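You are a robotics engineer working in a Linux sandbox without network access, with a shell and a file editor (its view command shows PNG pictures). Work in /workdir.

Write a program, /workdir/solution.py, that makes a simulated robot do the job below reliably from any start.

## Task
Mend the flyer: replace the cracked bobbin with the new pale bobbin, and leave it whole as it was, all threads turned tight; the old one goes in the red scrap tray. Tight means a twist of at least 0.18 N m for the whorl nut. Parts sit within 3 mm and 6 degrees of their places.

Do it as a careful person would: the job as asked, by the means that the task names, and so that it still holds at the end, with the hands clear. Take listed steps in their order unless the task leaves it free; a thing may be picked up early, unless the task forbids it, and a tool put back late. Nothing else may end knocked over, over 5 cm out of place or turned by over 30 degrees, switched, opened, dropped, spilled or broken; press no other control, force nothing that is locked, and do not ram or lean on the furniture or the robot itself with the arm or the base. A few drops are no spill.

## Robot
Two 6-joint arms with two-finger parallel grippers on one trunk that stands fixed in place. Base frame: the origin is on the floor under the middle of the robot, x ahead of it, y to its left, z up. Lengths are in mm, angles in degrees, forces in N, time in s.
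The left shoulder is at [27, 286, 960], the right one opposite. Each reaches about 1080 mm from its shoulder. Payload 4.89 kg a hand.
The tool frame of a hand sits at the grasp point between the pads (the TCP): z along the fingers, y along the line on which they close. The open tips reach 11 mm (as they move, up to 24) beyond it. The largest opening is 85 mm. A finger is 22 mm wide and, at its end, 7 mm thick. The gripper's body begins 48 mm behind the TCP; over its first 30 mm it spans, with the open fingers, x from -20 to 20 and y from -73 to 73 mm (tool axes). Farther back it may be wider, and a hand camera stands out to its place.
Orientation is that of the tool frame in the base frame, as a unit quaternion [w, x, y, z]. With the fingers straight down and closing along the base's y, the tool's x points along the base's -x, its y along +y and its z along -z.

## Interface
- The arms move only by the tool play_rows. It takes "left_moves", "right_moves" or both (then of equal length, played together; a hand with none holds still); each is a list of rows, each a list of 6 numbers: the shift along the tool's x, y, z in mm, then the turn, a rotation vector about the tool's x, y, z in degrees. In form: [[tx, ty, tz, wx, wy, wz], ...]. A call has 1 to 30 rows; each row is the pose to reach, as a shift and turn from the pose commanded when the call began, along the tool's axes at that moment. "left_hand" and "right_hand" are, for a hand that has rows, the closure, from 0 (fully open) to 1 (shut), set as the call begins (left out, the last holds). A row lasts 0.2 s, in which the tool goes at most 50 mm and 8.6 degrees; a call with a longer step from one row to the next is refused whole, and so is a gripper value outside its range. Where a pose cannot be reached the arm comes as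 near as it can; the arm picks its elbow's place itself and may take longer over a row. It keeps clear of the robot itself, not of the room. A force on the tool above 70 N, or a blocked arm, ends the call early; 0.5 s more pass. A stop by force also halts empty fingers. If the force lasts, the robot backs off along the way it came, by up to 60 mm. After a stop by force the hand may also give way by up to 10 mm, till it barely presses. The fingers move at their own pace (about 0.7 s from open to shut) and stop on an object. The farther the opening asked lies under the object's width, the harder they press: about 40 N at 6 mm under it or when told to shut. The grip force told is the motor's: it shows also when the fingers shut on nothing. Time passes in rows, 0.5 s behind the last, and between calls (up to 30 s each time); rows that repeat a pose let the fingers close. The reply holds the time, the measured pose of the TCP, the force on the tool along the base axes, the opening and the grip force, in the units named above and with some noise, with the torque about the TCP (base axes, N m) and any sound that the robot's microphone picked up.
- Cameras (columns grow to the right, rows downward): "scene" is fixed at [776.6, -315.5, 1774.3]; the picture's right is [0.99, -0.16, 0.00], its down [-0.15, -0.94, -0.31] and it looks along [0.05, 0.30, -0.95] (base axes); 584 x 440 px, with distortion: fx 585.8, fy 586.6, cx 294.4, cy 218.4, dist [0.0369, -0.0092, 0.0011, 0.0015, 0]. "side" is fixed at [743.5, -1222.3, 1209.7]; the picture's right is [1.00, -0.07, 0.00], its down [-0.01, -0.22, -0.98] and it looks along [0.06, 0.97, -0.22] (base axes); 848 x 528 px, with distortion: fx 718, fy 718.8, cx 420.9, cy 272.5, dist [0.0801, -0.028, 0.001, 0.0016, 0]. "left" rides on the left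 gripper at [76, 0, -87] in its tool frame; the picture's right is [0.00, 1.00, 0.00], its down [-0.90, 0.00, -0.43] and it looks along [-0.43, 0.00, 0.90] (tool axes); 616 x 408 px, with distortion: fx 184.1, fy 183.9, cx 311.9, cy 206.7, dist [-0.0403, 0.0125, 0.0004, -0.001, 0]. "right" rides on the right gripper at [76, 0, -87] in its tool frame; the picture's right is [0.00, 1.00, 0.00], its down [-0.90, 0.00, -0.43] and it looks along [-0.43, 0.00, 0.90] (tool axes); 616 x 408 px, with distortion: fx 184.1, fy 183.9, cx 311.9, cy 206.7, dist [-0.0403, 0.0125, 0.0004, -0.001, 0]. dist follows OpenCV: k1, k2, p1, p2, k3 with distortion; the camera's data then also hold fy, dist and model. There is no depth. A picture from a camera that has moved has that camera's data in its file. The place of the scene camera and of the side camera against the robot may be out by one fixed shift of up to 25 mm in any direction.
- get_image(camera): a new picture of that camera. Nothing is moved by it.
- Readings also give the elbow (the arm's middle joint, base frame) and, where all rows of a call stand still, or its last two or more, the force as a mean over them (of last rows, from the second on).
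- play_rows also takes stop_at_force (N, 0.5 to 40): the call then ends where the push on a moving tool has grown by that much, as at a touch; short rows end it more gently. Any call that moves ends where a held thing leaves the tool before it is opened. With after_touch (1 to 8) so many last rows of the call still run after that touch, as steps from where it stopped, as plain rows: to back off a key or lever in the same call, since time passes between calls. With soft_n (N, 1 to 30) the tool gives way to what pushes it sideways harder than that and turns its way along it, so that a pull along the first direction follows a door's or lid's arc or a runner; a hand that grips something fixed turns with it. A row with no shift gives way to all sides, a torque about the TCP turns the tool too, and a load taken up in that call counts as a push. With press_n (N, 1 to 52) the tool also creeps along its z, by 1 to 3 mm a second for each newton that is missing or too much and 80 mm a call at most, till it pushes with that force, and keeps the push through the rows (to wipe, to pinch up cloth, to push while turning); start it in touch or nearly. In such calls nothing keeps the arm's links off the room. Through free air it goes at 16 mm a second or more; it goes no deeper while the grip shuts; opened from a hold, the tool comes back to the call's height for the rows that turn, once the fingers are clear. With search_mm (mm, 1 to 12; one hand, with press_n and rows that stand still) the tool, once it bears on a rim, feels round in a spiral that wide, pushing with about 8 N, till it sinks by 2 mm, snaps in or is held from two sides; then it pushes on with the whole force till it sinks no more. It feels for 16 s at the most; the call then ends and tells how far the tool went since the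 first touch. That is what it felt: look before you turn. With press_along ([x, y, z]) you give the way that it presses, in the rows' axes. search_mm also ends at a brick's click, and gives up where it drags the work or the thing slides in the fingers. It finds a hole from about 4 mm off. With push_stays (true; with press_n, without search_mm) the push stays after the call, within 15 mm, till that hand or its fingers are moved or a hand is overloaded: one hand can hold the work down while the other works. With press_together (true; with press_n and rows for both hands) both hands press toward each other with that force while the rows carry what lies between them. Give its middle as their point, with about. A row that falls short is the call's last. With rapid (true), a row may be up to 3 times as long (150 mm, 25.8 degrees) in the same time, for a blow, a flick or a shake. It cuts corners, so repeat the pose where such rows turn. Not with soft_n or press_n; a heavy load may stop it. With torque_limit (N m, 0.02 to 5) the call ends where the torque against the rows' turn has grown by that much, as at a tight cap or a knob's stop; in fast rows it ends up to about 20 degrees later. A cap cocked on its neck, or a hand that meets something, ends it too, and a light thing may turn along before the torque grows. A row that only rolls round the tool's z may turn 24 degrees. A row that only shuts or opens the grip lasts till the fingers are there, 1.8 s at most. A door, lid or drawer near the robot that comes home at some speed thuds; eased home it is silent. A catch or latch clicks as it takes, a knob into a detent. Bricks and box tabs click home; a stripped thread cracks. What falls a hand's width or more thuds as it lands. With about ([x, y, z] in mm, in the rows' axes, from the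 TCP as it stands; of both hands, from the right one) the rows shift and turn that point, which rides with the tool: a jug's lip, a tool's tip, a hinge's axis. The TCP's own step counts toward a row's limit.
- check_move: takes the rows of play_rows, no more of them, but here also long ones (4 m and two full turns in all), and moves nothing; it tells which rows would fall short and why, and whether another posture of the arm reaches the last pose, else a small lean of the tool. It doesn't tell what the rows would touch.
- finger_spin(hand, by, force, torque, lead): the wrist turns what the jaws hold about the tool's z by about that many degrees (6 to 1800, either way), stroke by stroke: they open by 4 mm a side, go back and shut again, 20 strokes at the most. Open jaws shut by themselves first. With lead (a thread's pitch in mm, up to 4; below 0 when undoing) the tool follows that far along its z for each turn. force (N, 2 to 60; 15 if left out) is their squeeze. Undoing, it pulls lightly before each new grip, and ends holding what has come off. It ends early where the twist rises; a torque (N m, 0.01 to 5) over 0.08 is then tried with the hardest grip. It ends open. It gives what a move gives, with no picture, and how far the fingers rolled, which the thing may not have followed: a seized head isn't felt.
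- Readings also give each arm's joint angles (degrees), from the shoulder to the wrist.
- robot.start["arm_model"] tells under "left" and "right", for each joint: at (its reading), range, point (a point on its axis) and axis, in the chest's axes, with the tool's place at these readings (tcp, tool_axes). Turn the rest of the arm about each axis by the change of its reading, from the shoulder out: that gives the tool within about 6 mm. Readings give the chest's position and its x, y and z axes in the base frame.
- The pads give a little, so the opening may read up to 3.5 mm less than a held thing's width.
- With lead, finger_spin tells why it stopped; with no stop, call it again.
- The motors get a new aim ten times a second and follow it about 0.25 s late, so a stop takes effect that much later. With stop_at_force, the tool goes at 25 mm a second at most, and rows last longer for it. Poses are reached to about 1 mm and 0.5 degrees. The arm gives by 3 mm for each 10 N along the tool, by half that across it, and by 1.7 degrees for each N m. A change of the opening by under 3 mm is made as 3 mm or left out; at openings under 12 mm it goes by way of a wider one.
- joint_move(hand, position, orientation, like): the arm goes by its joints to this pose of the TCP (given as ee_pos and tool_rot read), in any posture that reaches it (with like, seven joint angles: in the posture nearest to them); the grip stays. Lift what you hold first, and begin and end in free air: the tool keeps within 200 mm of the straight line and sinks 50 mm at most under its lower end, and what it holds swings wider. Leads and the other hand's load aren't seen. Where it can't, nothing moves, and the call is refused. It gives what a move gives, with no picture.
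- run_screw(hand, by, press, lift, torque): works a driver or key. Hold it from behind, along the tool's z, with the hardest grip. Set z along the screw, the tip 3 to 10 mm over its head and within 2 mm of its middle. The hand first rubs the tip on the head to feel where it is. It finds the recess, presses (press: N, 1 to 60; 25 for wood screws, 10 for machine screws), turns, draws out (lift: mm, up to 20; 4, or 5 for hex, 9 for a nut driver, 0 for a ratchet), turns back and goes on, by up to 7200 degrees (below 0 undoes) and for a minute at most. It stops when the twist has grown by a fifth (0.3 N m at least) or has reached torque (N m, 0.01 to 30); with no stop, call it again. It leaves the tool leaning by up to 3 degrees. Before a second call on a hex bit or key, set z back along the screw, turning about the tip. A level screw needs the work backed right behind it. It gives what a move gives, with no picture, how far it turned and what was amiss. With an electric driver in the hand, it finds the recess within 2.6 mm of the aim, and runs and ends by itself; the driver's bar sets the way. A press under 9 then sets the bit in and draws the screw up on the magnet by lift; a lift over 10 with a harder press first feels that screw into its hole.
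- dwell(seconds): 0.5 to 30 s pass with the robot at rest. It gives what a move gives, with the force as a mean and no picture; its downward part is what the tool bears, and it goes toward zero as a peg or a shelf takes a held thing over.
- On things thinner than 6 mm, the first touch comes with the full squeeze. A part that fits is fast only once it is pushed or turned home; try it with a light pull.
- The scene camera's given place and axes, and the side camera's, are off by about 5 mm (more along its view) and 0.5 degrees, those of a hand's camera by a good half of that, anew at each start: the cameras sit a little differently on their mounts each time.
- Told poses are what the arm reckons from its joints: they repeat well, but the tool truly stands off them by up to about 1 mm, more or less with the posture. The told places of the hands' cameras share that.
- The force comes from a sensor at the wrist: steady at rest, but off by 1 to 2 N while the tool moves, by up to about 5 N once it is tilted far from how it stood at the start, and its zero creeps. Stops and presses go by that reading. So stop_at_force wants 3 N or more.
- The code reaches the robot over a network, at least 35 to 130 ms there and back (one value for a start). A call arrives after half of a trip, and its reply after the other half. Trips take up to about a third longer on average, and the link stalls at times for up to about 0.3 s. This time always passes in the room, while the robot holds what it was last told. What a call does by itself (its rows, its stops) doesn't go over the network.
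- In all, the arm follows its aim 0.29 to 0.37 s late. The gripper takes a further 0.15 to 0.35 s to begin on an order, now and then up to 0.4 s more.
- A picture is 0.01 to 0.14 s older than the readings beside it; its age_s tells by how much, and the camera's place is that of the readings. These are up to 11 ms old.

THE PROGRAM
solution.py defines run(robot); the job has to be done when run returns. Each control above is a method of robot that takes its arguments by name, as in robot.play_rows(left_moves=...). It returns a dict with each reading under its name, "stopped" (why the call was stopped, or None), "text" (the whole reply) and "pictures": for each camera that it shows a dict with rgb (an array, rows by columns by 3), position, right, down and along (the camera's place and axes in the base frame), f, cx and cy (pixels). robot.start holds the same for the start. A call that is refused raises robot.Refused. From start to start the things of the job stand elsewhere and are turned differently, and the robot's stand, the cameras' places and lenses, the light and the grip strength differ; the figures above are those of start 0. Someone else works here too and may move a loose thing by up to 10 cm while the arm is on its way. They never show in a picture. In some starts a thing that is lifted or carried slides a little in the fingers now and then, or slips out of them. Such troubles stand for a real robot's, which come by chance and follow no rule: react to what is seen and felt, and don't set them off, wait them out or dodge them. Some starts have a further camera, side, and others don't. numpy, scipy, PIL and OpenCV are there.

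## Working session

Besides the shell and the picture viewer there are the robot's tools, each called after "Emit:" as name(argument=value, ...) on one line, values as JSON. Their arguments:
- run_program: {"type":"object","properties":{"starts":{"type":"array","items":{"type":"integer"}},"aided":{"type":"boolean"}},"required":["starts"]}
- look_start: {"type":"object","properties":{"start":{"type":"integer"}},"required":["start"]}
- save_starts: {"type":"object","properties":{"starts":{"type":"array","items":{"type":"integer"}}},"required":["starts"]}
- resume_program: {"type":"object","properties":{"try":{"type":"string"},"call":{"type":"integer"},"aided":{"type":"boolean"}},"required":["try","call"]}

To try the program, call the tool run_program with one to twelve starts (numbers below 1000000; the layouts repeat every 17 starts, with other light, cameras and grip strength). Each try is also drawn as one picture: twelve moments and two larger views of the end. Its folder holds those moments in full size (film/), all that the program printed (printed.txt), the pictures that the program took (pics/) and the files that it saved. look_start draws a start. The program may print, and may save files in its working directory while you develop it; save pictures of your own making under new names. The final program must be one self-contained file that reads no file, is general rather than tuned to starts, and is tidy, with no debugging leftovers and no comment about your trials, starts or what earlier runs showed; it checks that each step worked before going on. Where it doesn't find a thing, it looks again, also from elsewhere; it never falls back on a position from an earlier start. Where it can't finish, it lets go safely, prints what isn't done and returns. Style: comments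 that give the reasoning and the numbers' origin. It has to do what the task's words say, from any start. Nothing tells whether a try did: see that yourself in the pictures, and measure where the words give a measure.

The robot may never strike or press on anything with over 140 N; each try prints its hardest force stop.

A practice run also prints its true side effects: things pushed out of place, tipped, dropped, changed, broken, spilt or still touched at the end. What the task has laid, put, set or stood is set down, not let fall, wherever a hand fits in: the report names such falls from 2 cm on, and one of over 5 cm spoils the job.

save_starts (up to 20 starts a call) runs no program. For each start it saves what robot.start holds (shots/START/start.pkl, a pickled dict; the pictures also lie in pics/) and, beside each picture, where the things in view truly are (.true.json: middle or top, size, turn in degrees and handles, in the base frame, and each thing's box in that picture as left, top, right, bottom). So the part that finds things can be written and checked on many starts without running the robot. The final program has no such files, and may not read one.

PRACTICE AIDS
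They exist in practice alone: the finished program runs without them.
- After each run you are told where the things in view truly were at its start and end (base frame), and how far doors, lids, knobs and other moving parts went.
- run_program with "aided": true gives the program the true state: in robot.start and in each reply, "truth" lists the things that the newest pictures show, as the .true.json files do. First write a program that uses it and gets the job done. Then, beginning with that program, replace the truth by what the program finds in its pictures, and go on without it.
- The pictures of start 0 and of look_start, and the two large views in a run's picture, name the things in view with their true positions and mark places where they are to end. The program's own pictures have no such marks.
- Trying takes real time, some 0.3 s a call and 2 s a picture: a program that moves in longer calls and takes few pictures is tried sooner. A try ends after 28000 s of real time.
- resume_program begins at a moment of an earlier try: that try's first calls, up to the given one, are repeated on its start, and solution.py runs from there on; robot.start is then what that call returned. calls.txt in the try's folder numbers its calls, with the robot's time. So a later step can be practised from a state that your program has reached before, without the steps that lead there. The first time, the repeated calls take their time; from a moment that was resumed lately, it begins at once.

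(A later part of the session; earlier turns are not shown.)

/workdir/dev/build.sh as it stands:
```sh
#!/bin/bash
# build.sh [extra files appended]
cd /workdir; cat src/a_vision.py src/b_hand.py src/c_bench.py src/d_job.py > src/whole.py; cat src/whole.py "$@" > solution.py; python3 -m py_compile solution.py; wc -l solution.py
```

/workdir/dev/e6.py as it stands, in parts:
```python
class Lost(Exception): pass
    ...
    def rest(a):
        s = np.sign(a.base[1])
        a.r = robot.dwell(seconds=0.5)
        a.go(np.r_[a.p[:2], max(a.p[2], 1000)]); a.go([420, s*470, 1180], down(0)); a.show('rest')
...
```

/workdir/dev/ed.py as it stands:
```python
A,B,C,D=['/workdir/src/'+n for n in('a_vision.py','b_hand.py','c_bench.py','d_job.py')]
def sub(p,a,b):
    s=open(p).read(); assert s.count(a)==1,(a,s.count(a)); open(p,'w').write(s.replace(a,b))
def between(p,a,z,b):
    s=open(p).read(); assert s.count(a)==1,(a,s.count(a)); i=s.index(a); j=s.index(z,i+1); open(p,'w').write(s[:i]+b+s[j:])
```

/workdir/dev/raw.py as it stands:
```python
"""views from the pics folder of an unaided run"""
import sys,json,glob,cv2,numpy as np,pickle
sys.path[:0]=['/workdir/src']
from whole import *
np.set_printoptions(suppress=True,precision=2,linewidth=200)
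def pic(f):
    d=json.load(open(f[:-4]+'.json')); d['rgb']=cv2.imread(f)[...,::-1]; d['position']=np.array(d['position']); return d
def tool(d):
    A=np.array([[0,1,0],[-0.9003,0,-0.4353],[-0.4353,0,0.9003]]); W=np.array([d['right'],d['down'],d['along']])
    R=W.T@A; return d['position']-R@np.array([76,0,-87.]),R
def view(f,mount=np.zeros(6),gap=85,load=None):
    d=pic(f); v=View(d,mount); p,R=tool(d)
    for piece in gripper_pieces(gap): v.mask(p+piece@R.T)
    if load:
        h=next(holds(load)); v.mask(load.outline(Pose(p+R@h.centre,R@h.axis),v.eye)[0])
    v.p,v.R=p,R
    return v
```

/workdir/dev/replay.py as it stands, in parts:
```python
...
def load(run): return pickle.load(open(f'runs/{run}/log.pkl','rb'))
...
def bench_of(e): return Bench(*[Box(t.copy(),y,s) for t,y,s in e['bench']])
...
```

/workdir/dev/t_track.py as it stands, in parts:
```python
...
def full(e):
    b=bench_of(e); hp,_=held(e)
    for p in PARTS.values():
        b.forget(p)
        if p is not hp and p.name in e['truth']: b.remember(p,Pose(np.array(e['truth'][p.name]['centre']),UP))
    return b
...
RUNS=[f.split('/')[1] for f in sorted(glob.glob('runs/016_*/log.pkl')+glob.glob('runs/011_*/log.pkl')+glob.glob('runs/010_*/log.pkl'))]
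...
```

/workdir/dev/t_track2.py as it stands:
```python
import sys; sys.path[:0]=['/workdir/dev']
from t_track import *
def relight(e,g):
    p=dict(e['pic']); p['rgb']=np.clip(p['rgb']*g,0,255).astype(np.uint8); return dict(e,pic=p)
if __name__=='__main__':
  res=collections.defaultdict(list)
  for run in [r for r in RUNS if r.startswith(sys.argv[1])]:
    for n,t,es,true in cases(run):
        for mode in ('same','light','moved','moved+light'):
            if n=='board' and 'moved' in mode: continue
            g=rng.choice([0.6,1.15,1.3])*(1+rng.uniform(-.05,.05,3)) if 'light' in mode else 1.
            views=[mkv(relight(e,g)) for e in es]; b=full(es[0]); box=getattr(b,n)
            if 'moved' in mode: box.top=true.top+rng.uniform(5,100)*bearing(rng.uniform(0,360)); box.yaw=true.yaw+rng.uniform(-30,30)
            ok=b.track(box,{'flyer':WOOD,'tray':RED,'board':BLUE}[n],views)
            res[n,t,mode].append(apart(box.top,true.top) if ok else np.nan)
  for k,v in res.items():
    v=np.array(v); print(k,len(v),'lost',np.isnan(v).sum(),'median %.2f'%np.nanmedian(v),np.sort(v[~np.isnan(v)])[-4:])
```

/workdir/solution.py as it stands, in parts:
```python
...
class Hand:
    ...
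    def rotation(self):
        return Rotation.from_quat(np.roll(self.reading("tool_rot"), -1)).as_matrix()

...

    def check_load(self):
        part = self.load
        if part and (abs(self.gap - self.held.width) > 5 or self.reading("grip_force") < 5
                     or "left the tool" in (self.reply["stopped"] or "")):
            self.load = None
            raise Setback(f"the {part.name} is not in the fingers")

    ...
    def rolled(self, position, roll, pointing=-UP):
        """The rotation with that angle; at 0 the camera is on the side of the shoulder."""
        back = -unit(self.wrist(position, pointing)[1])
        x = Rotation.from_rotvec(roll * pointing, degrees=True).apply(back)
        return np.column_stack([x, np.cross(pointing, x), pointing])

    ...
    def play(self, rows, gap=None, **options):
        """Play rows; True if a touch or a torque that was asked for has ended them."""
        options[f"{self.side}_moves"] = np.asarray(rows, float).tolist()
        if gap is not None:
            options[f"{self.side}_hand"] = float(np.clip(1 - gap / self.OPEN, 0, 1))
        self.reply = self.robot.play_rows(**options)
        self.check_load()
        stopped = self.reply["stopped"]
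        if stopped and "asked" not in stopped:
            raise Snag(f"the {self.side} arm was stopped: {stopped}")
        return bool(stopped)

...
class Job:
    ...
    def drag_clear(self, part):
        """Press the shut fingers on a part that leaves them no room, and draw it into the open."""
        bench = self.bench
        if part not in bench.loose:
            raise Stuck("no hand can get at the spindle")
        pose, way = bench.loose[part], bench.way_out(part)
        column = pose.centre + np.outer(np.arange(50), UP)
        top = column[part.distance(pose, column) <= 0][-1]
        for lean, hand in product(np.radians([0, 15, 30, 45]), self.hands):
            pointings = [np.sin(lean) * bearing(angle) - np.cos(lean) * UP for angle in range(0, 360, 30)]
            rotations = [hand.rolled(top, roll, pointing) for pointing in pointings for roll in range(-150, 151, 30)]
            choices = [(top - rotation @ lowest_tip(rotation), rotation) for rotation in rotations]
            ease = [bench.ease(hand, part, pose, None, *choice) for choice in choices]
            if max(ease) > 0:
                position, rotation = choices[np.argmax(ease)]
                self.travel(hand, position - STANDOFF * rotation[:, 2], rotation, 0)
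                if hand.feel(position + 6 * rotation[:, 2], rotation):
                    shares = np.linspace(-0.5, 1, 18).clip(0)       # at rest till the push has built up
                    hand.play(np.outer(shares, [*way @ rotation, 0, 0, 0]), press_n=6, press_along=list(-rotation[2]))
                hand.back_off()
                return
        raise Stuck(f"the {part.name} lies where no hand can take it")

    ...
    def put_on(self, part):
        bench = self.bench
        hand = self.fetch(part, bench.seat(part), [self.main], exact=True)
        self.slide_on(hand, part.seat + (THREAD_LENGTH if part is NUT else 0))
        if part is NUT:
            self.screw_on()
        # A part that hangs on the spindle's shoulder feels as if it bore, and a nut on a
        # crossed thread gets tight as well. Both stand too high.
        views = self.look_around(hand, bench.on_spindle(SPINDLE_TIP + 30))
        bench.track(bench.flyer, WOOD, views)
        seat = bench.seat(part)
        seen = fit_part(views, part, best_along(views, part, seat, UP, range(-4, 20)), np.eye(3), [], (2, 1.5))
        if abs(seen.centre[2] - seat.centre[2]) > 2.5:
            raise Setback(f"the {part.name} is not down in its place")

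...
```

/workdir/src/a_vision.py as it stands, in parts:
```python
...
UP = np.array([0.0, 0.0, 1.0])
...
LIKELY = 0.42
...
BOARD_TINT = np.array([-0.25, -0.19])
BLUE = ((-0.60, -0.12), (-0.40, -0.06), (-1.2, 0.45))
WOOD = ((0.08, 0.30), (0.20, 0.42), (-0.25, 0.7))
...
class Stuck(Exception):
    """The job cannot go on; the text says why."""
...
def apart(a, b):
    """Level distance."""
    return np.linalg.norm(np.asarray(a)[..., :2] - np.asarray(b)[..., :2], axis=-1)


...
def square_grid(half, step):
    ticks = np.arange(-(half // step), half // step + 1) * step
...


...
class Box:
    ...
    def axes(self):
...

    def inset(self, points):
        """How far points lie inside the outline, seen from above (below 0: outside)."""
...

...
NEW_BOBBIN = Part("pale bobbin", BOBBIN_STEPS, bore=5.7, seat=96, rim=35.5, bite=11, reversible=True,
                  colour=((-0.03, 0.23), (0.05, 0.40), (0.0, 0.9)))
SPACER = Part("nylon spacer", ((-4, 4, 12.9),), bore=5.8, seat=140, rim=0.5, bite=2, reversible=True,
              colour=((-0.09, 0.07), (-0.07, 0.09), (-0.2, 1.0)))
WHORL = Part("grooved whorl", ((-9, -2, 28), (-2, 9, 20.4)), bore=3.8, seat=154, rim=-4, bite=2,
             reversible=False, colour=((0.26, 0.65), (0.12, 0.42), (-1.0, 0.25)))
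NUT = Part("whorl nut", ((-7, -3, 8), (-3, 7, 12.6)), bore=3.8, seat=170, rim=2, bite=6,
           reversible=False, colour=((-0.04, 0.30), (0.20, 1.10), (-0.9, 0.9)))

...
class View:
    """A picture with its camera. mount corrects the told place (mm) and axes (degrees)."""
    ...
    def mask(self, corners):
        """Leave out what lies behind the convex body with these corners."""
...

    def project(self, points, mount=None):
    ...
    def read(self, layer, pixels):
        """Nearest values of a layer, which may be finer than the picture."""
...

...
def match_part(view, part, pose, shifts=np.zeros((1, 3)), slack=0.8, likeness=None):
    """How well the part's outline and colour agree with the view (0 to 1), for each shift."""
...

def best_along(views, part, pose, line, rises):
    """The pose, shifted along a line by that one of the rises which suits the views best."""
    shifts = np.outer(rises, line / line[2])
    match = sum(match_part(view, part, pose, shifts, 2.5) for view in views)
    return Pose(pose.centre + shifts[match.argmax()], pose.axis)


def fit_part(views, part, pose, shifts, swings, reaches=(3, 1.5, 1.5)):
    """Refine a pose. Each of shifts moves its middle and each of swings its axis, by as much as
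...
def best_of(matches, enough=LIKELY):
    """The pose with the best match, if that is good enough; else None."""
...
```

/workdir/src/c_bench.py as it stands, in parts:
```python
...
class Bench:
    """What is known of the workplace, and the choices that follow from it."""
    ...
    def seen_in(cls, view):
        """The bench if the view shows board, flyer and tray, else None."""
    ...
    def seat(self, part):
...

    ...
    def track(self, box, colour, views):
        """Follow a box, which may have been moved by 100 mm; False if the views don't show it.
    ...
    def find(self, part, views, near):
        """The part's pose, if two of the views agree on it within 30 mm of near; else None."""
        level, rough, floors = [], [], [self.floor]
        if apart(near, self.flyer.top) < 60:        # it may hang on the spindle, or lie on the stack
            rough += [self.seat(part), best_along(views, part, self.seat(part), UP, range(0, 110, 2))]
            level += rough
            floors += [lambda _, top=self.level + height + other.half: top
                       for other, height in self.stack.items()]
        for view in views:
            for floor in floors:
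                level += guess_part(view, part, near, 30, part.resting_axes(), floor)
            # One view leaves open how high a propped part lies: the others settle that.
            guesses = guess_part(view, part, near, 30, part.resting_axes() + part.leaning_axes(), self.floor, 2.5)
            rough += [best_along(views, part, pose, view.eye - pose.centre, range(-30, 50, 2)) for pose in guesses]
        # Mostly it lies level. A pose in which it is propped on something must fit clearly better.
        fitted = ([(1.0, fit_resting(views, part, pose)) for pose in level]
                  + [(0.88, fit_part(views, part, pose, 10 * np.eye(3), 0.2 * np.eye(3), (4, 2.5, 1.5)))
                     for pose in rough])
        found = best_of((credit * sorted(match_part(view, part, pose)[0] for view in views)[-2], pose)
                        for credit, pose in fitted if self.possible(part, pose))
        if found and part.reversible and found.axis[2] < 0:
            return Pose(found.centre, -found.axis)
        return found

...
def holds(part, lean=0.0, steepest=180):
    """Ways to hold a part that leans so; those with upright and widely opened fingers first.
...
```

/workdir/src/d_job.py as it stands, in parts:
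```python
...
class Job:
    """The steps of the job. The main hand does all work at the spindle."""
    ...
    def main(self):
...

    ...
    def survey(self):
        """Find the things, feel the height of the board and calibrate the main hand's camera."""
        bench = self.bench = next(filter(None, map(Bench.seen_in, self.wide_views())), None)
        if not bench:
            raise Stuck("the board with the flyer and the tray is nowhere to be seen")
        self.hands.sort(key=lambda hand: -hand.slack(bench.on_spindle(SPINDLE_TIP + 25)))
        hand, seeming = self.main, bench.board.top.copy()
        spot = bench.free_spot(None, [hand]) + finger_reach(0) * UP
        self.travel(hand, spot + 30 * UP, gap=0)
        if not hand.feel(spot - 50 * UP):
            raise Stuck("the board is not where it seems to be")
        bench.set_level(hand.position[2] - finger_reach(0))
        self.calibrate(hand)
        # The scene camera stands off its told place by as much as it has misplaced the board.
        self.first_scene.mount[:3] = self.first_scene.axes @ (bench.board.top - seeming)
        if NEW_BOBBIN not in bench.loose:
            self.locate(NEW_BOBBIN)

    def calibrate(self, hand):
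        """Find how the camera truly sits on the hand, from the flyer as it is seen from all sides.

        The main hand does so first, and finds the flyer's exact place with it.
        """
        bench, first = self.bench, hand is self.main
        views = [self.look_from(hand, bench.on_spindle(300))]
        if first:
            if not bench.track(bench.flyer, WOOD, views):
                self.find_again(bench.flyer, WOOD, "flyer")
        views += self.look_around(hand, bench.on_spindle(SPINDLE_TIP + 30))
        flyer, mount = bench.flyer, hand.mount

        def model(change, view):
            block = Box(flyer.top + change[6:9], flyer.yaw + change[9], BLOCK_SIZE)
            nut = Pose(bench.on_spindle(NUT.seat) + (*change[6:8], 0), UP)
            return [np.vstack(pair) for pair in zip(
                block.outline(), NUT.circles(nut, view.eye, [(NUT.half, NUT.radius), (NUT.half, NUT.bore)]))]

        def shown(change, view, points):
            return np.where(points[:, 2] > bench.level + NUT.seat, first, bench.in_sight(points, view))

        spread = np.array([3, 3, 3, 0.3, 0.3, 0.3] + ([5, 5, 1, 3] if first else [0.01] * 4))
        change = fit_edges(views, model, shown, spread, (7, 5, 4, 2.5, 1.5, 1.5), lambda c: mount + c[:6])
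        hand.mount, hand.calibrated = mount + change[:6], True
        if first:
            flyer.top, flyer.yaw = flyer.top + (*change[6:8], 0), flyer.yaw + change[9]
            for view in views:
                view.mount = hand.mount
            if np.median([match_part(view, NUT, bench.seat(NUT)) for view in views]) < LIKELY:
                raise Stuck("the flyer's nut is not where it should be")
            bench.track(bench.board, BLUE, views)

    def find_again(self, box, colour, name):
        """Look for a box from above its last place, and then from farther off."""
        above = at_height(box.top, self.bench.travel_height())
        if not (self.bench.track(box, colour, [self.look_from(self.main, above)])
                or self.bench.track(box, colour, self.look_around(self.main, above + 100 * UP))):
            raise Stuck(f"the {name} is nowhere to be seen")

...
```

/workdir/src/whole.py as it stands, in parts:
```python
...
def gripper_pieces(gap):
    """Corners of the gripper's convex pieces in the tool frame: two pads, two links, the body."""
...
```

View /tmp/m.png

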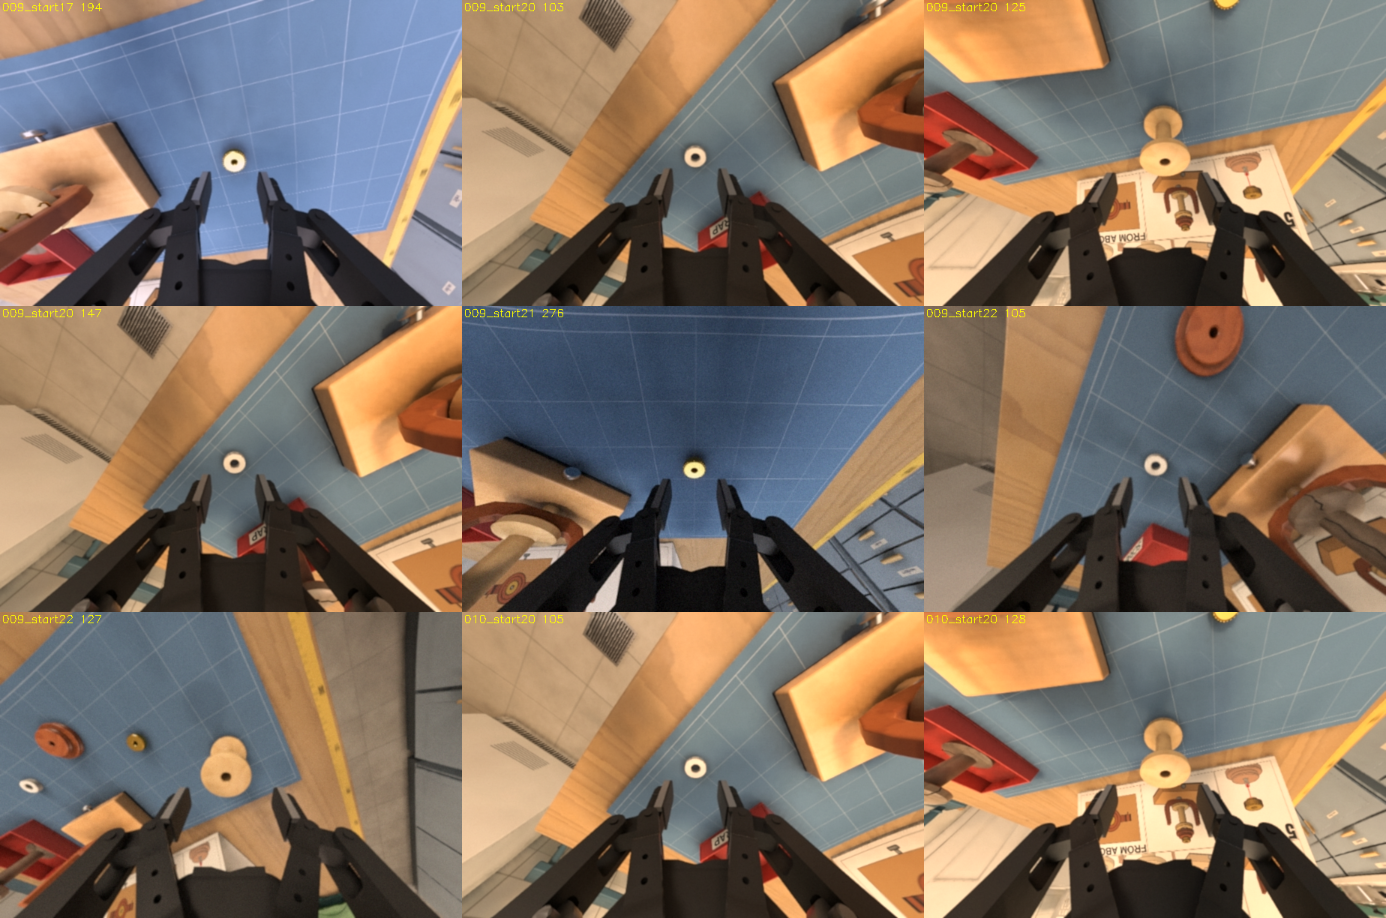

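```bash
cd /workdir && cat > dev/t_wb.py <<'E'
import sys,json; sys.path[:0]=['/workdir/dev']
from t_track2 import *
def raw(v):
    red,green,blue=np.log(v.image+5).transpose(2,0,1); return cv2.blur(np.dstack([red-green,green-blue,green]),(5,5))
def largest(s,m):
    n,l,st,_=cv2.connectedComponentsWithStats(m.astype(np.uint8))
    return np.median(s[l==1+st[1:,4].argmax()],axis=0) if n>1 else np.full(3,9.)
def old(s): return largest(s,(s[...,0]+s[...,1]<-0.27)&(s[...,1]<-0.05)&(s[...,2]>4))
def rel(p,d,dark=0.7):
    def f(s):
        w=s[...,0]+s[...,1]; lit=s[...,2]>np.median(s[...,2])-dark
        return largest(s,lit&(w<np.percentile(w[lit],p)+d))
    return f
M={'old':old,'3/.2':rel(3,.2),'3/.27':rel(3,.27),'6/.2':rel(6,.2),'6/.25':rel(6,.25),'3/.27/.5':rel(3,.27,.5)}
err=collections.defaultdict(list); refs=collections.defaultdict(list); ids=[]
ALL=[f.split('/')[1] for f in sorted(glob.glob('runs/*/log.pkl')) if f[5:8] in('009','010','016','024')]
for run in ALL:
    L=load(run); b=bench_of(L[-1])
    for e in L[:1]+L[1::3]:
        v=mk(e); g=b.board.top+square_grid(400,8).reshape(-1,3); g=g[b.board.inset(g)>5]; g=g[(g-v.eye)@v.axes[2]>30]
        m=np.zeros(v.open.shape,np.uint8); cv2.fillConvexPoly(m,cv2.convexHull(v.project(g).round().astype(np.int32)),1); m=(m*v.open)>0
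        s0=raw(v); w=s0[...,0]+s0[...,1]; m&=w<np.percentile(w[m],30)+0.25
        refs[run[4:],e['cam']].append(np.median(s0[m],axis=0))
        for k,gain in enumerate(([1,1,1],[1.08,1,.92],[.92,1,1.08],[.6,.6,.6])):
            s=raw(mk(relight(e,np.array(gain)))); ref=np.median(s[m],axis=0)
            for n,f in M.items(): err[n,k].append(np.abs(f(s)-ref))
        ids.append((run,e['n'],e['cam']))
for k in sorted(err): E=np.array(err[k]); print(k,np.percentile(E,90,axis=0),np.percentile(E,99,axis=0),E.max(axis=0),ids[E[:,:2].sum(1).argmax()])
R=np.array([np.median(r,axis=0) for r in refs.values()]); print(np.sort(R[:,0]+R[:,1]))
E
time python3 dev/t_wb.py
```

```text
('3/.2', 0) [0. 0. 0.] [0.   0.   0.01] [0.   0.01 0.02] ('016_start37', 133, 'right')
('3/.2', 1) [0. 0. 0.] [0.   0.   0.01] [0.   0.01 0.02] ('016_start37', 133, 'right')
('3/.2', 2) [0. 0. 0.] [0.   0.   0.01] [0.   0.01 0.02] ('016_start37', 133, 'right')
('3/.2', 3) [0. 0. 0.] [0.   0.   0.01] [0.   0.   0.02] ('016_start37', 133, 'right')
('3/.27', 0) [0. 0. 0.] [0.   0.   0.01] [0.   0.   0.02] ('016_start37', 97, 'right')
('3/.27', 1) [0. 0. 0.] [0.   0.   0.01] [0.   0.   0.02] ('016_start37', 97, 'right')
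('3/.27', 2) [0. 0. 0.] [0.   0.   0.01] [0.   0.   0.02] ('016_start37', 97, 'right')
('3/.27', 3) [0. 0. 0.] [0.   0.   0.01] [0.   0.   0.02] ('016_start37', 97, 'right')
('3/.27/.5', 0) [0.   0.   0.01] [0.   0.   0.02] [0.   0.   0.02] ('016_start37', 97, 'right')
('3/.27/.5', 1) [0.   0.   0.01] [0.   0.   0.02] [0.   0.   0.02] ('016_start37', 97, 'right')
('3/.27/.5', 2) [0.   0.   0.01] [0.   0.   0.02] [0.   0.   0.02] ('016_start32', 210, 'right')
('3/.27/.5', 3) [0.   0.   0.01] [0.   0.   0.01] [0.   0.   0.02] ('016_start37', 97, 'right')
('6/.2', 0) [0. 0. 0.] [0.   0.   0.01] [0.   0.   0.02] ('016_start37', 133, 'right')
('6/.2', 1) [0. 0. 0.] [0.   0.   0.01] [0.   0.   0.02] ('016_start37', 133, 'right')
('6/.2', 2) [0. 0. 0.] [0.   0.   0.01] [0.   0.   0.02] ('016_start37', 133, 'right')
('6/.2', 3) [0. 0. 0.] [0.   0.   0.01] [0.   0.   0.02] ('016_start37', 133, 'right')
('6/.25', 0) [0. 0. 0.] [0.   0.   0.01] [0.   0.   0.02] ('016_start37', 97, 'right')
('6/.25', 1) [0. 0. 0.] [0.   0.   0.01] [0.   0.   0.02] ('016_start37', 97, 'right')
('6/.25', 2) [0. 0. 0.] [0.   0.   0.01] [0.   0.   0.02] ('016_start37', 97, 'right')
('6/.25', 3) [0. 0. 0.] [0.   0.   0.01] [0.   0.   0.02] ('016_start37', 97, 'right')
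('old', 0) [0.   0.   0.01] [0.04 0.07 0.33] [9.13 9.05 4.  ] ('009_start20', 202, 'right')
('old', 1) [9.11 9.07 4.15] [9.13 9.08 4.36] [9.15 9.08 4.47] ('016_start31', 3, 'scene')
('old', 2) [0. 0. 0.] [0.   0.   0.02] [0.01 0.01 0.05] ('009_start20', 151, 'right')
('old', 3) [0.01 0.01 0.09] [9.13 9.05 4.51] [9.13 9.05 4.56] ('010_start20', 212, 'right')
[-0.56 -0.55 -0.54 -0.53 -0.5  -0.49 -0.48 -0.48 -0.48 -0.48 -0.47 -0.47 -0.46 -0.45 -0.45 -0.44 -0.44 -0.44 -0.43 -0.43 -0.43 -0.42 -0.42 -0.42 -0.42 -0.41 -0.41 -0.41 -0.41 -0.4  -0.4  -0.39 -0.39
 -0.38 -0.37 -0.36 -0.36 -0.34 -0.33 -0.33 -0.32 -0.27 -0.18]
real	0m45.399s
user	0m47.613s
sys	0m1.448s
```

```bash
cd /workdir && python3 - <<'E'
import sys; sys.path.insert(0,'dev')
from ed import *
between(A,'        """Each pixel in the terms of the colour ranges.','    def likeness','''        """Each pixel in the terms of the colour ranges. The largest blue patch is the board.

        In warm light the board looks nearly grey, but it is still the bluest large thing in view.
        """
        red, green, blue = np.log(self.image + 5).transpose(2, 0, 1)
        tint = np.dstack([red - green, green - blue, green])
        smooth = cv2.blur(tint, (5, 5))
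        blueness, lit = -smooth[..., :2].sum(axis=2), smooth[..., 2] > np.median(green) - 0.7
        bluish = lit & (blueness > min(0.27, np.percentile(blueness[lit], 97) - 0.2))
        _, labels, stats, _ = cv2.connectedComponentsWithStats(bluish.astype(np.uint8))
        board = labels == 1 + stats[1:, cv2.CC_STAT_AREA].argmax()
        return tint - np.median(smooth[board], axis=0) + (*BOARD_TINT, 0)

''')
E
dev/build.sh; cat > /tmp/t.py <<'E'
import sys,glob,json; sys.path[:0]=['/workdir/dev']
from replay import *
B={}; W=[]
for d in sorted(glob.glob('shots/*'),key=lambda s:int(s[6:])):
    s=pickle.load(open(d+'/start.pkl','rb')); k=int(d[6:])%17
    if k not in B: B[k]=Bench.seen_in(View(s['pictures']['scene']))
    b=B[k]
    for cam in('scene','left','right'):
        v=View(s['pictures'][cam]); g=b.board.top+square_grid(400,8).reshape(-1,3); g=g[b.board.inset(g)>30]; g=g[(g-v.eye)@v.axes[2]>30]
        px=v.project(g); px=px[v.read(v.open,px)>0]
        if len(px)<300: continue
        t=v.read(cv2.blur(v.tint,(5,5)),px); w=t[:,:2].sum(1); m=w<np.percentile(w,10)+0.2; e=np.median(t[m],axis=0)-(*BOARD_TINT,0)
        im=np.median(v.read(v.image,px)[m],axis=0); W.append((np.log((im[2]+5)/(im[0]+5)),im[1]))
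        if np.abs(e[:2]).max()>0.02 or abs(e[2])>0.1: print(d,k,cam,e,len(px)/len(g))
print(np.percentile(W,[0,2,10,50,90,100],axis=0).T)
E
python3 /tmp/t.py; python3 dev/t_col.py
```

```text
1610 solution.py
[[  0.24   0.31   0.36   0.44   0.51   0.6 ]
 [ 97.01 102.32 113.66 133.65 153.19 190.83]]
009_start17 194 whorl nut 0.64 [1, 0.95, 1] [-0.02  0.18  0.51] [-0.02  0.18  0.51]
009_start21 276 whorl nut 0.63 [1, 0.95, 1] [0.04 0.46 1.04] [0.04 0.46 1.05]
016_start34 215 whorl nut 0.33 [0.95, 1, 1.05] [-0.01  0.11  0.5 ] [-0.01  0.11  0.5 ]
016_start34 231 whorl nut 0.40 [1, 0.95, 1] [-0.01  0.13  0.49] [-0.01  0.13  0.5 ]
whorl nut [-0.12  0.11 -0.37] [0.27 0.87 1.04] ((-0.04, 0.3), (0.2, 1.1), (-0.9, 0.9))
grooved whorl [ 0.3   0.16 -0.33] [0.5  0.36 0.1 ] ((0.26, 0.65), (0.12, 0.42), (-1.0, 0.25))
nylon spacer [-0.06 -0.01  0.43] [0.03 0.06 0.75] ((-0.09, 0.07), (-0.07, 0.09), (-0.2, 1.0))
cracked bobbin [ 0.07  0.11 -0.23] [0.12 0.15 0.05] ((0.02, 0.18), (0.02, 0.17), (-1.0, 0.25))
pale bobbin [0.05 0.23 0.28] [0.17 0.33 0.51] ((-0.03, 0.23), (0.05, 0.4), (0.0, 0.9))
```

```bash
cd /workdir && python3 - <<'E'
import sys; sys.path.insert(0,'dev')
from ed import *
sub(A,'colour=((-0.04, 0.30), (0.20, 1.10), (-0.9, 0.9)))','colour=((-0.10, 0.30), (0.13, 1.10), (-0.9, 1.2)))')
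E
dev/build.sh; cat > dev/t_cal.py <<'E'
import sys,os; sys.path[:0]=['/workdir/dev']
from t_track2 import *
import raw, whole
class R: pass
def calib(scene,pics,level=748):
    r=R(); r.start=pickle.load(open('shots/0/start.pkl','rb')); job=Job(r); b=job.bench=Bench.seen_in(View(scene))
    if not b: return None
    views=[]
    for d in pics:
        v=View(d); p,Rm=raw.tool(d)
        for piece in gripper_pieces(85): v.mask(p+piece@Rm.T)
        views.append(v)
    job.look_from=lambda *a: views[0]; job.look_around=lambda *a: views[1:]
    try: job.calibrate(job.main); ok='ok'
    except (Stuck,Setback) as e: ok=str(e)
    return ok,b.flyer.top[:2],np.array([match_part(v,NUT,b.seat(NUT))[0] for v in views]),job.main.mount
sets=[]
for run in RUNS:
    L=load(run); c=[e['pic'] for e in L if 'calibrate' in e['tag']][:5]; sets.append((run,L[0]['pic'],c))
for d in sorted(glob.glob('runs/029*')):
    F=[f for f in sorted(glob.glob(d+'/pics/*.png')) if '/000' not in f]
    if F: sets.append((d[5:],raw.pic(F[0]),[raw.pic(f) for f in F[1:6]]))
for run,scene,c in sets[int(sys.argv[1])::2]:
    r=calib(scene,c)
    if not r: continue
    more=[calib(scene,[relight({'pic':p},g)['pic'] for p in c]) for g in (0.6,1.25)]
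    print(run,*r[:3],[(m[0],round(float(apart(m[1],r[1])),2),round(float(np.median(m[2])),2)) for m in more])
E
(python3 dev/t_cal.py 0 > /tmp/o3 & python3 dev/t_cal.py 1 > /tmp/o4; wait); cat /tmp/o3 /tmp/o4 | sort
```

```text
1610 solution.py
010_start18 ok [727.31  -8.53] [0.75 0.75 0.67 0.7  0.66] [('ok', 0.02, 0.69), ('ok', 0.03, 0.72)]
010_start20 ok [779.57 -58.47] [0.8  0.63 0.77 0.74 0.61] [('ok', 0.0, 0.66), ('ok', 0.03, 0.72)]
010_start21 ok [ 463.66 -482.03] [0.83 0.78 0.8  0.76 0.75] [('ok', 0.02, 0.74), ('ok', 0.07, 0.78)]
010_start23 ok [ 821.82 -106.02] [0.8  0.71 0.79 0.73 0.7 ] [('ok', 0.01, 0.71), ('ok', 0.02, 0.79)]
010_start24 ok [ 668.81 -153.22] [0.82 0.8  0.75 0.74 0.78] [('ok', 0.02, 0.7), ('ok', 0.06, 0.74)]
010_start25 ok [570.82  -3.49] [0.77 0.7  0.75 0.77 0.77] [('ok', 0.01, 0.67), ('ok', 0.03, 0.75)]
010_start26 ok [698.95 -88.96] [0.86 0.68 0.64 0.77 0.64] [('ok', 0.02, 0.62), ('ok', 0.05, 0.68)]
010_start27 ok [ 719.55 -123.86] [0.86 0.81 0.78 0.84 0.78] [('ok', 0.02, 0.77), ('ok', 0.05, 0.81)]
010_start28 ok [691.91 -19.03] [0.82 0.72 0.77 0.72 0.79] [('ok', 0.02, 0.7), ('ok', 0.04, 0.77)]
010_start29 ok [613.11 -55.41] [0.84 0.61 0.78 0.8  0.66] [('ok', 0.04, 0.73), ('ok', 0.09, 0.78)]
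010_start30 ok [760.27 170.09] [0.85 0.71 0.76 0.73 0.74] [('ok', 0.02, 0.68), ('ok', 0.06, 0.77)]
011_start22 ok [840.26 165.39] [0.71 0.45 0.72 0.51 0.64] [('ok', 0.03, 0.53), ('ok', 0.07, 0.66)]
011_start23 ok [ 821.94 -105.98] [0.77 0.72 0.76 0.74 0.71] [('ok', 0.04, 0.67), ('ok', 0.02, 0.75)]
011_start25 ok [570.77  -3.42] [0.72 0.68 0.75 0.8  0.75] [('ok', 0.02, 0.69), ('ok', 0.03, 0.74)]
011_start27 ok [ 719.44 -123.71] [0.86 0.83 0.8  0.84 0.78] [('ok', 0.02, 0.82), ('ok', 0.02, 0.82)]
016_start22 ok [840.28 165.38] [0.77 0.48 0.67 0.48 0.67] [('ok', 0.01, 0.49), ('ok', 0.08, 0.7)]
016_start31 ok [727.95  10.42] [0.84 0.69 0.69 0.61 0.  ] [('ok', 0.02, 0.62), ('ok', 0.04, 0.73)]
016_start32 ok [801.36 -70.05] [0.81 0.78 0.67 0.78 0.8 ] [('ok', 0.02, 0.72), ('ok', 0.08, 0.77)]
016_start33 ok [722.76   6.01] [0.84 0.75 0.66 0.79 0.64] [('ok', 0.02, 0.75), ('ok', 0.04, 0.76)]
016_start34 ok [768.43 -43.36] [0.77 0.78 0.72 0.77 0.72] [('ok', 0.01, 0.76), ('ok', 0.09, 0.76)]
016_start35 ok [727.97  -8.38] [0.78 0.75 0.73 0.63 0.58] [('ok', 0.0, 0.73), ('ok', 0.08, 0.71)]
016_start36 ok [577.93  34.16] [0.82 0.55 0.79 0.59 0.69] [('ok', 0.01, 0.68), ('ok', 0.05, 0.69)]
016_start37 ok [779.19 -60.58] [0.76 0.65 0.59 0.76 0.73] [('ok', 0.02, 0.62), ('ok', 0.08, 0.71)]
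029_start204 ok [769.72 -43.85] [0.83 0.75 0.78 0.78 0.62] [('ok', 0.01, 0.77), ('ok', 0.12, 0.76)]
029_start205 ok [728.17  -8.15] [0.81 0.75 0.78 0.75 0.67] [('ok', 0.01, 0.75), ('ok', 0.04, 0.76)]
029_start206 ok [577.36  33.82] [0.86 0.72 0.77 0.59 0.56] [('ok', 0.03, 0.72), ('ok', 0.01, 0.73)]
029_start207 ok [778.78 -59.54] [0.81 0.74 0.73 0.76 0.7 ] [('ok', 0.01, 0.65), ('ok', 0.04, 0.75)]
029_start208 ok [ 463.55 -480.89] [0.87 0.77 0.78 0.77 0.7 ] [('ok', 0.02, 0.69), ('ok', 0.01, 0.78)]
029_start209 ok [840.68 164.65] [0.84 0.71 0.79 0.75 0.  ] [('ok', 0.01, 0.68), ('ok', 0.02, 0.74)]
029_start210 ok [ 822.4  -106.26] [0.84 0.79 0.81 0.79 0.75] [('ok', 0.02, 0.79), ('ok', 0.09, 0.79)]
029_start211 ok [ 669.27 -153.2 ] [0.8  0.73 0.8  0.8  0.73] [('ok', 0.0, 0.78), ('ok', 0.09, 0.77)]
029_start212 ok [569.84  -4.07] [0.72 0.74 0.76 0.76 0.66] [('ok', 0.05, 0.74), ('ok', 0.05, 0.73)]
```

```bash
cd /workdir && python3 - <<'E'
import sys; sys.path.insert(0,'dev')
from ed import *
sub(A,'''def best_along(''','''def agreement(views, part, pose):
    """The match that two of the views reach; glare, shade or other things may spoil the rest."""
    return sorted(match_part(view, part, pose)[0] for view in views)[-2]


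def best_along(''')
sub(C,'''        found = best_of((credit * sorted(match_part(view, part, pose)[0] for view in views)[-2], pose)
''','''        found = best_of((credit * agreement(views, part, pose), pose)
''')
sub(D,'''        self.calibrate(hand)
        # The scene camera''','''        if not any(self.calibrate(hand) for _ in range(3)):
            raise Stuck("the flyer's nut is not where it should be")
        # The scene camera''')
sub(D,'''        The main hand does so first, and finds the flyer's exact place with it.
''','''        The main hand does so first, and finds the flyer's exact place with it. False if the views
        then don't agree on the nut, as when the flyer was moved between them.
''')
sub(D,'''        if first:
            if not bench.track(bench.flyer, WOOD, views):
                self.find_again(bench.flyer, WOOD, "flyer")
''','''        if first and not bench.track(bench.flyer, WOOD, views):
            self.find_again(bench.flyer, WOOD, "flyer")
''')
between(D,'        hand.mount, hand.calibrated = mount + change[:6], True','    def find_again','''        if first:
            flyer.top, flyer.yaw = flyer.top + (*change[6:8], 0), flyer.yaw + change[9]
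            for view in views:
                view.mount = change[:6]
            if agreement(views, NUT, bench.seat(NUT)) < LIKELY:
                return False
            bench.track(bench.board, BLUE, views)
        hand.mount, hand.calibrated = change[:6], True
        return True

''')
sub(D,'''        flyer, mount = bench.flyer, hand.mount

''','''
''')
sub(D,'''        bench, first = self.bench, hand is self.main
''','''        bench, flyer, first = self.bench, self.bench.flyer, hand is self.main
''')
sub(D,'''        if first and not bench.track(bench.flyer, WOOD, views):
            self.find_again(bench.flyer, WOOD, "flyer")''','''        if first and not bench.track(flyer, WOOD, views):
            self.find_again(flyer, WOOD, "flyer")''')
sub(D,'lambda c: mount + c[:6])','lambda change: change[:6])')
E
dev/build.sh; grep -n -A36 'def calibrate' src/d_job.py; cat > dev/t_seat.py <<'E'
import sys,os; sys.path[:0]=['/workdir/dev']
from t_track2 import *
import raw
src=open('dev/t_cal.py').read(); exec(src[src.index('class R'):src.index('sets=[]')])
for d in sorted(glob.glob('runs/029*'))[int(sys.argv[1])::2]:
    F=[f for f in sorted(glob.glob(d+'/pics/*.png')) if '/000' not in f]
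    ok,top,_,mount=calib(raw.pic(F[0]),[raw.pic(f) for f in F[1:6]]); b=Bench.seen_in(View(raw.pic(F[0]))); b.flyer.top[:2]=top
    F=[f for f in F[6:] if f[-8:]==F[1][-8:]]; Z=[raw.tool(raw.pic(f))[0] for f in F]; groups=[]
    for i in range(3,len(F)-3):
        if all(abs(z[2]-955)<3 and apart(z,top)<15 for z in Z[i:i+4]) and apart(Z[i-1],top)<15 and np.linalg.norm(Z[i-1]-Z[i-2])<0.6 and Z[i-3][2]>980: groups.append((F[i:i+4],Z[i-1][2]))
    out=[]
    for fs,z in groups:
        part=min((NEW_BOBBIN,SPACER,WHORL,NUT),key=lambda p:abs(748+177+7+p.half+next(holds(p)).centre[2]-z))
        b.stack={p:p.seat for p in (NEW_BOBBIN,SPACER,WHORL,NUT) if p.seat<=part.seat}; r=[]
        for g in (0.6,1,1.25):
            views=[]
            for f in fs:
                v0=raw.view(f,mount); v=View(relight({'pic':v0.picture},g)['pic'],mount); v.open=v0.open; views.append(v)
            t=b.track(b.flyer,WOOD,views); seat=b.seat(part)
            seen=fit_part(views,part,best_along(views,part,seat,UP,range(-4,20)),np.eye(3),[],(2,1.5)); r.append(seen.centre[2]-seat.centre[2] if t else 99)
        out.append(f'{part.name[-6:]} {np.round(r,1)}')
    print(d[5:],*out)
E
(python3 dev/t_seat.py 0 > /tmp/o3 & python3 dev/t_seat.py 1 > /tmp/o4; wait); cat /tmp/o3 /tmp/o4 | sort
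```

```text
1616 solution.py
98:    def calibrate(self, hand):
99-        """Find how the camera truly sits on the hand, from the flyer as it is seen from all sides.
100-
101-        The main hand does so first, and finds the flyer's exact place with it. False if the views
102-        then don't agree on the nut, as when the flyer was moved between them.
103-        """
104-        bench, flyer, first = self.bench, self.bench.flyer, hand is self.main
105-        views = [self.look_from(hand, bench.on_spindle(300))]
106-        if first and not bench.track(flyer, WOOD, views):
107-            self.find_again(flyer, WOOD, "flyer")
108-        views += self.look_around(hand, bench.on_spindle(SPINDLE_TIP + 30))
109-
110-        def model(change, view):
111-            block = Box(flyer.top + change[6:9], flyer.yaw + change[9], BLOCK_SIZE)
112-            nut = Pose(bench.on_spindle(NUT.seat) + (*change[6:8], 0), UP)
113-            return [np.vstack(pair) for pair in zip(
114-                block.outline(), NUT.circles(nut, view.eye, [(NUT.half, NUT.radius), (NUT.half, NUT.bore)]))]
115-
116-        def shown(change, view, points):
117-            return np.where(points[:, 2] > bench.level + NUT.seat, first, bench.in_sight(points, view))
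118-
119-        spread = np.array([3, 3, 3, 0.3, 0.3, 0.3] + ([5, 5, 1, 3] if first else [0.01] * 4))
120-        change = fit_edges(views, model, shown, spread, (7, 5, 4, 2.5, 1.5, 1.5), lambda change: change[:6])
121-        if first:
122-            flyer.top, flyer.yaw = flyer.top + (*change[6:8], 0), flyer.yaw + change[9]
123-            for view in views:
124-                view.mount = change[:6]
125-            if agreement(views, NUT, bench.seat(NUT)) < LIKELY:
126-                return False
127-            bench.track(bench.board, BLUE, views)
128-        hand.mount, hand.calibrated = change[:6], True
129-        return True
130-
131-    def find_again(self, box, colour, name):
132-        """Look for a box from above its last place, and then from farther off."""
133-        above = at_height(box.top, self.bench.travel_height())
134-        if not (self.bench.track(box, colour, [self.look_from(self.main, above)])
029_start204 bobbin [-0.5 -0.4 -0.2] rl nut [-1.8 -0.9 -3.1]  whorl [1.2 1.3 1.3] rl nut [0.4 0.4 0.6]
029_start205 bobbin [-1.  -1.1 -0.6] spacer [-0.5 -0.5  0.1]  whorl [0.8 0.8 0.8] spacer [-2.1 16.8 16.3]
029_start206 bobbin [-0.8 -0.8 -0.7] spacer [0.1 0.1 0.4]  whorl [1. 1. 1.] spacer [18.3 18.  18.4]
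029_start207 bobbin [-0.4 -0.4 -0.4] spacer [ 0.1  0.  -0. ]  whorl [1.2 1.2 1.3] spacer [-2.5 -2.  -2. ]
029_start208 bobbin [-0.8 -0.9 -0.8] spacer [-0.3 -0.3 -0.3]  whorl [1.3 1.3 1.3] spacer [-2.9 -2.  18.4]
029_start209 bobbin [-1.1 -1.2 -1. ] spacer [-0.8 -0.7 -0.6]  whorl [0.9 0.9 1. ] rl nut [0.1 0.1 0.2] spacer [16.5 17.1 16.7]
029_start210 bobbin [-0.9 -1.  -0.7] spacer [-0.1 -0.1  0.6]  whorl [1.3 1.3 1.3] rl nut [ 0.1 -0.   0.1]
029_start211 bobbin [-0.5 -0.6 -0.3] spacer [-0.6 -0.6 -0.3]  whorl [1.6 1.6 1.7] spacer [-4.  17.7 18.8]
029_start212 bobbin [-0.3 -0.4  0. ] spacer [-0.3 -0.3  0.4]  whorl [1.2 1.2 1.3] spacer [-1.8 19.  18.3]
```

```bash
cd /workdir && python3 - <<'E'
import sys; sys.path.insert(0,'dev')
from ed import *
sub(D,'''        if abs(seen.centre[2] - seat.centre[2]) > 2.5:
''','''        if abs(seen.centre[2] - seat.centre[2]) > 3:        # what the task allows
''')
sub(B,'''    def check_load(self):
''','''    def check_load(self, mishap):
''')
sub(B,'''f"the {part.name} is not in the fingers"''','''f"the {part.name} {mishap}"''')
sub(B,'''        self.check_load()
        stopped''','''        self.check_load("has slipped out of the fingers")
        stopped''')
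sub(B,'''        self.check_load()
''','''        self.check_load("was not between the fingers as they shut")
''')
sub(D,'''            rotations = [hand.rolled(top, roll, pointing) for pointing in pointings for roll in range(-150, 151, 30)]
''','''            rotations = [hand.rolled(top, *turn) for turn in product(range(-150, 151, 30), pointings)]
''')
sub(D,'''                    hand.play(np.outer(shares, [*way @ rotation, 0, 0, 0]), press_n=6, press_along=list(-rotation[2]))
''','''                    hand.play(np.outer(shares, [*way @ rotation, 0, 0, 0]),
                              press_n=6, press_along=list(-rotation[2]))
''')
E
dev/build.sh; awk 'length>112 {print FNR": "length}' solution.py
```

```text
1617 solution.py
896: 114
897: 115
987: 113
1150: 115
```

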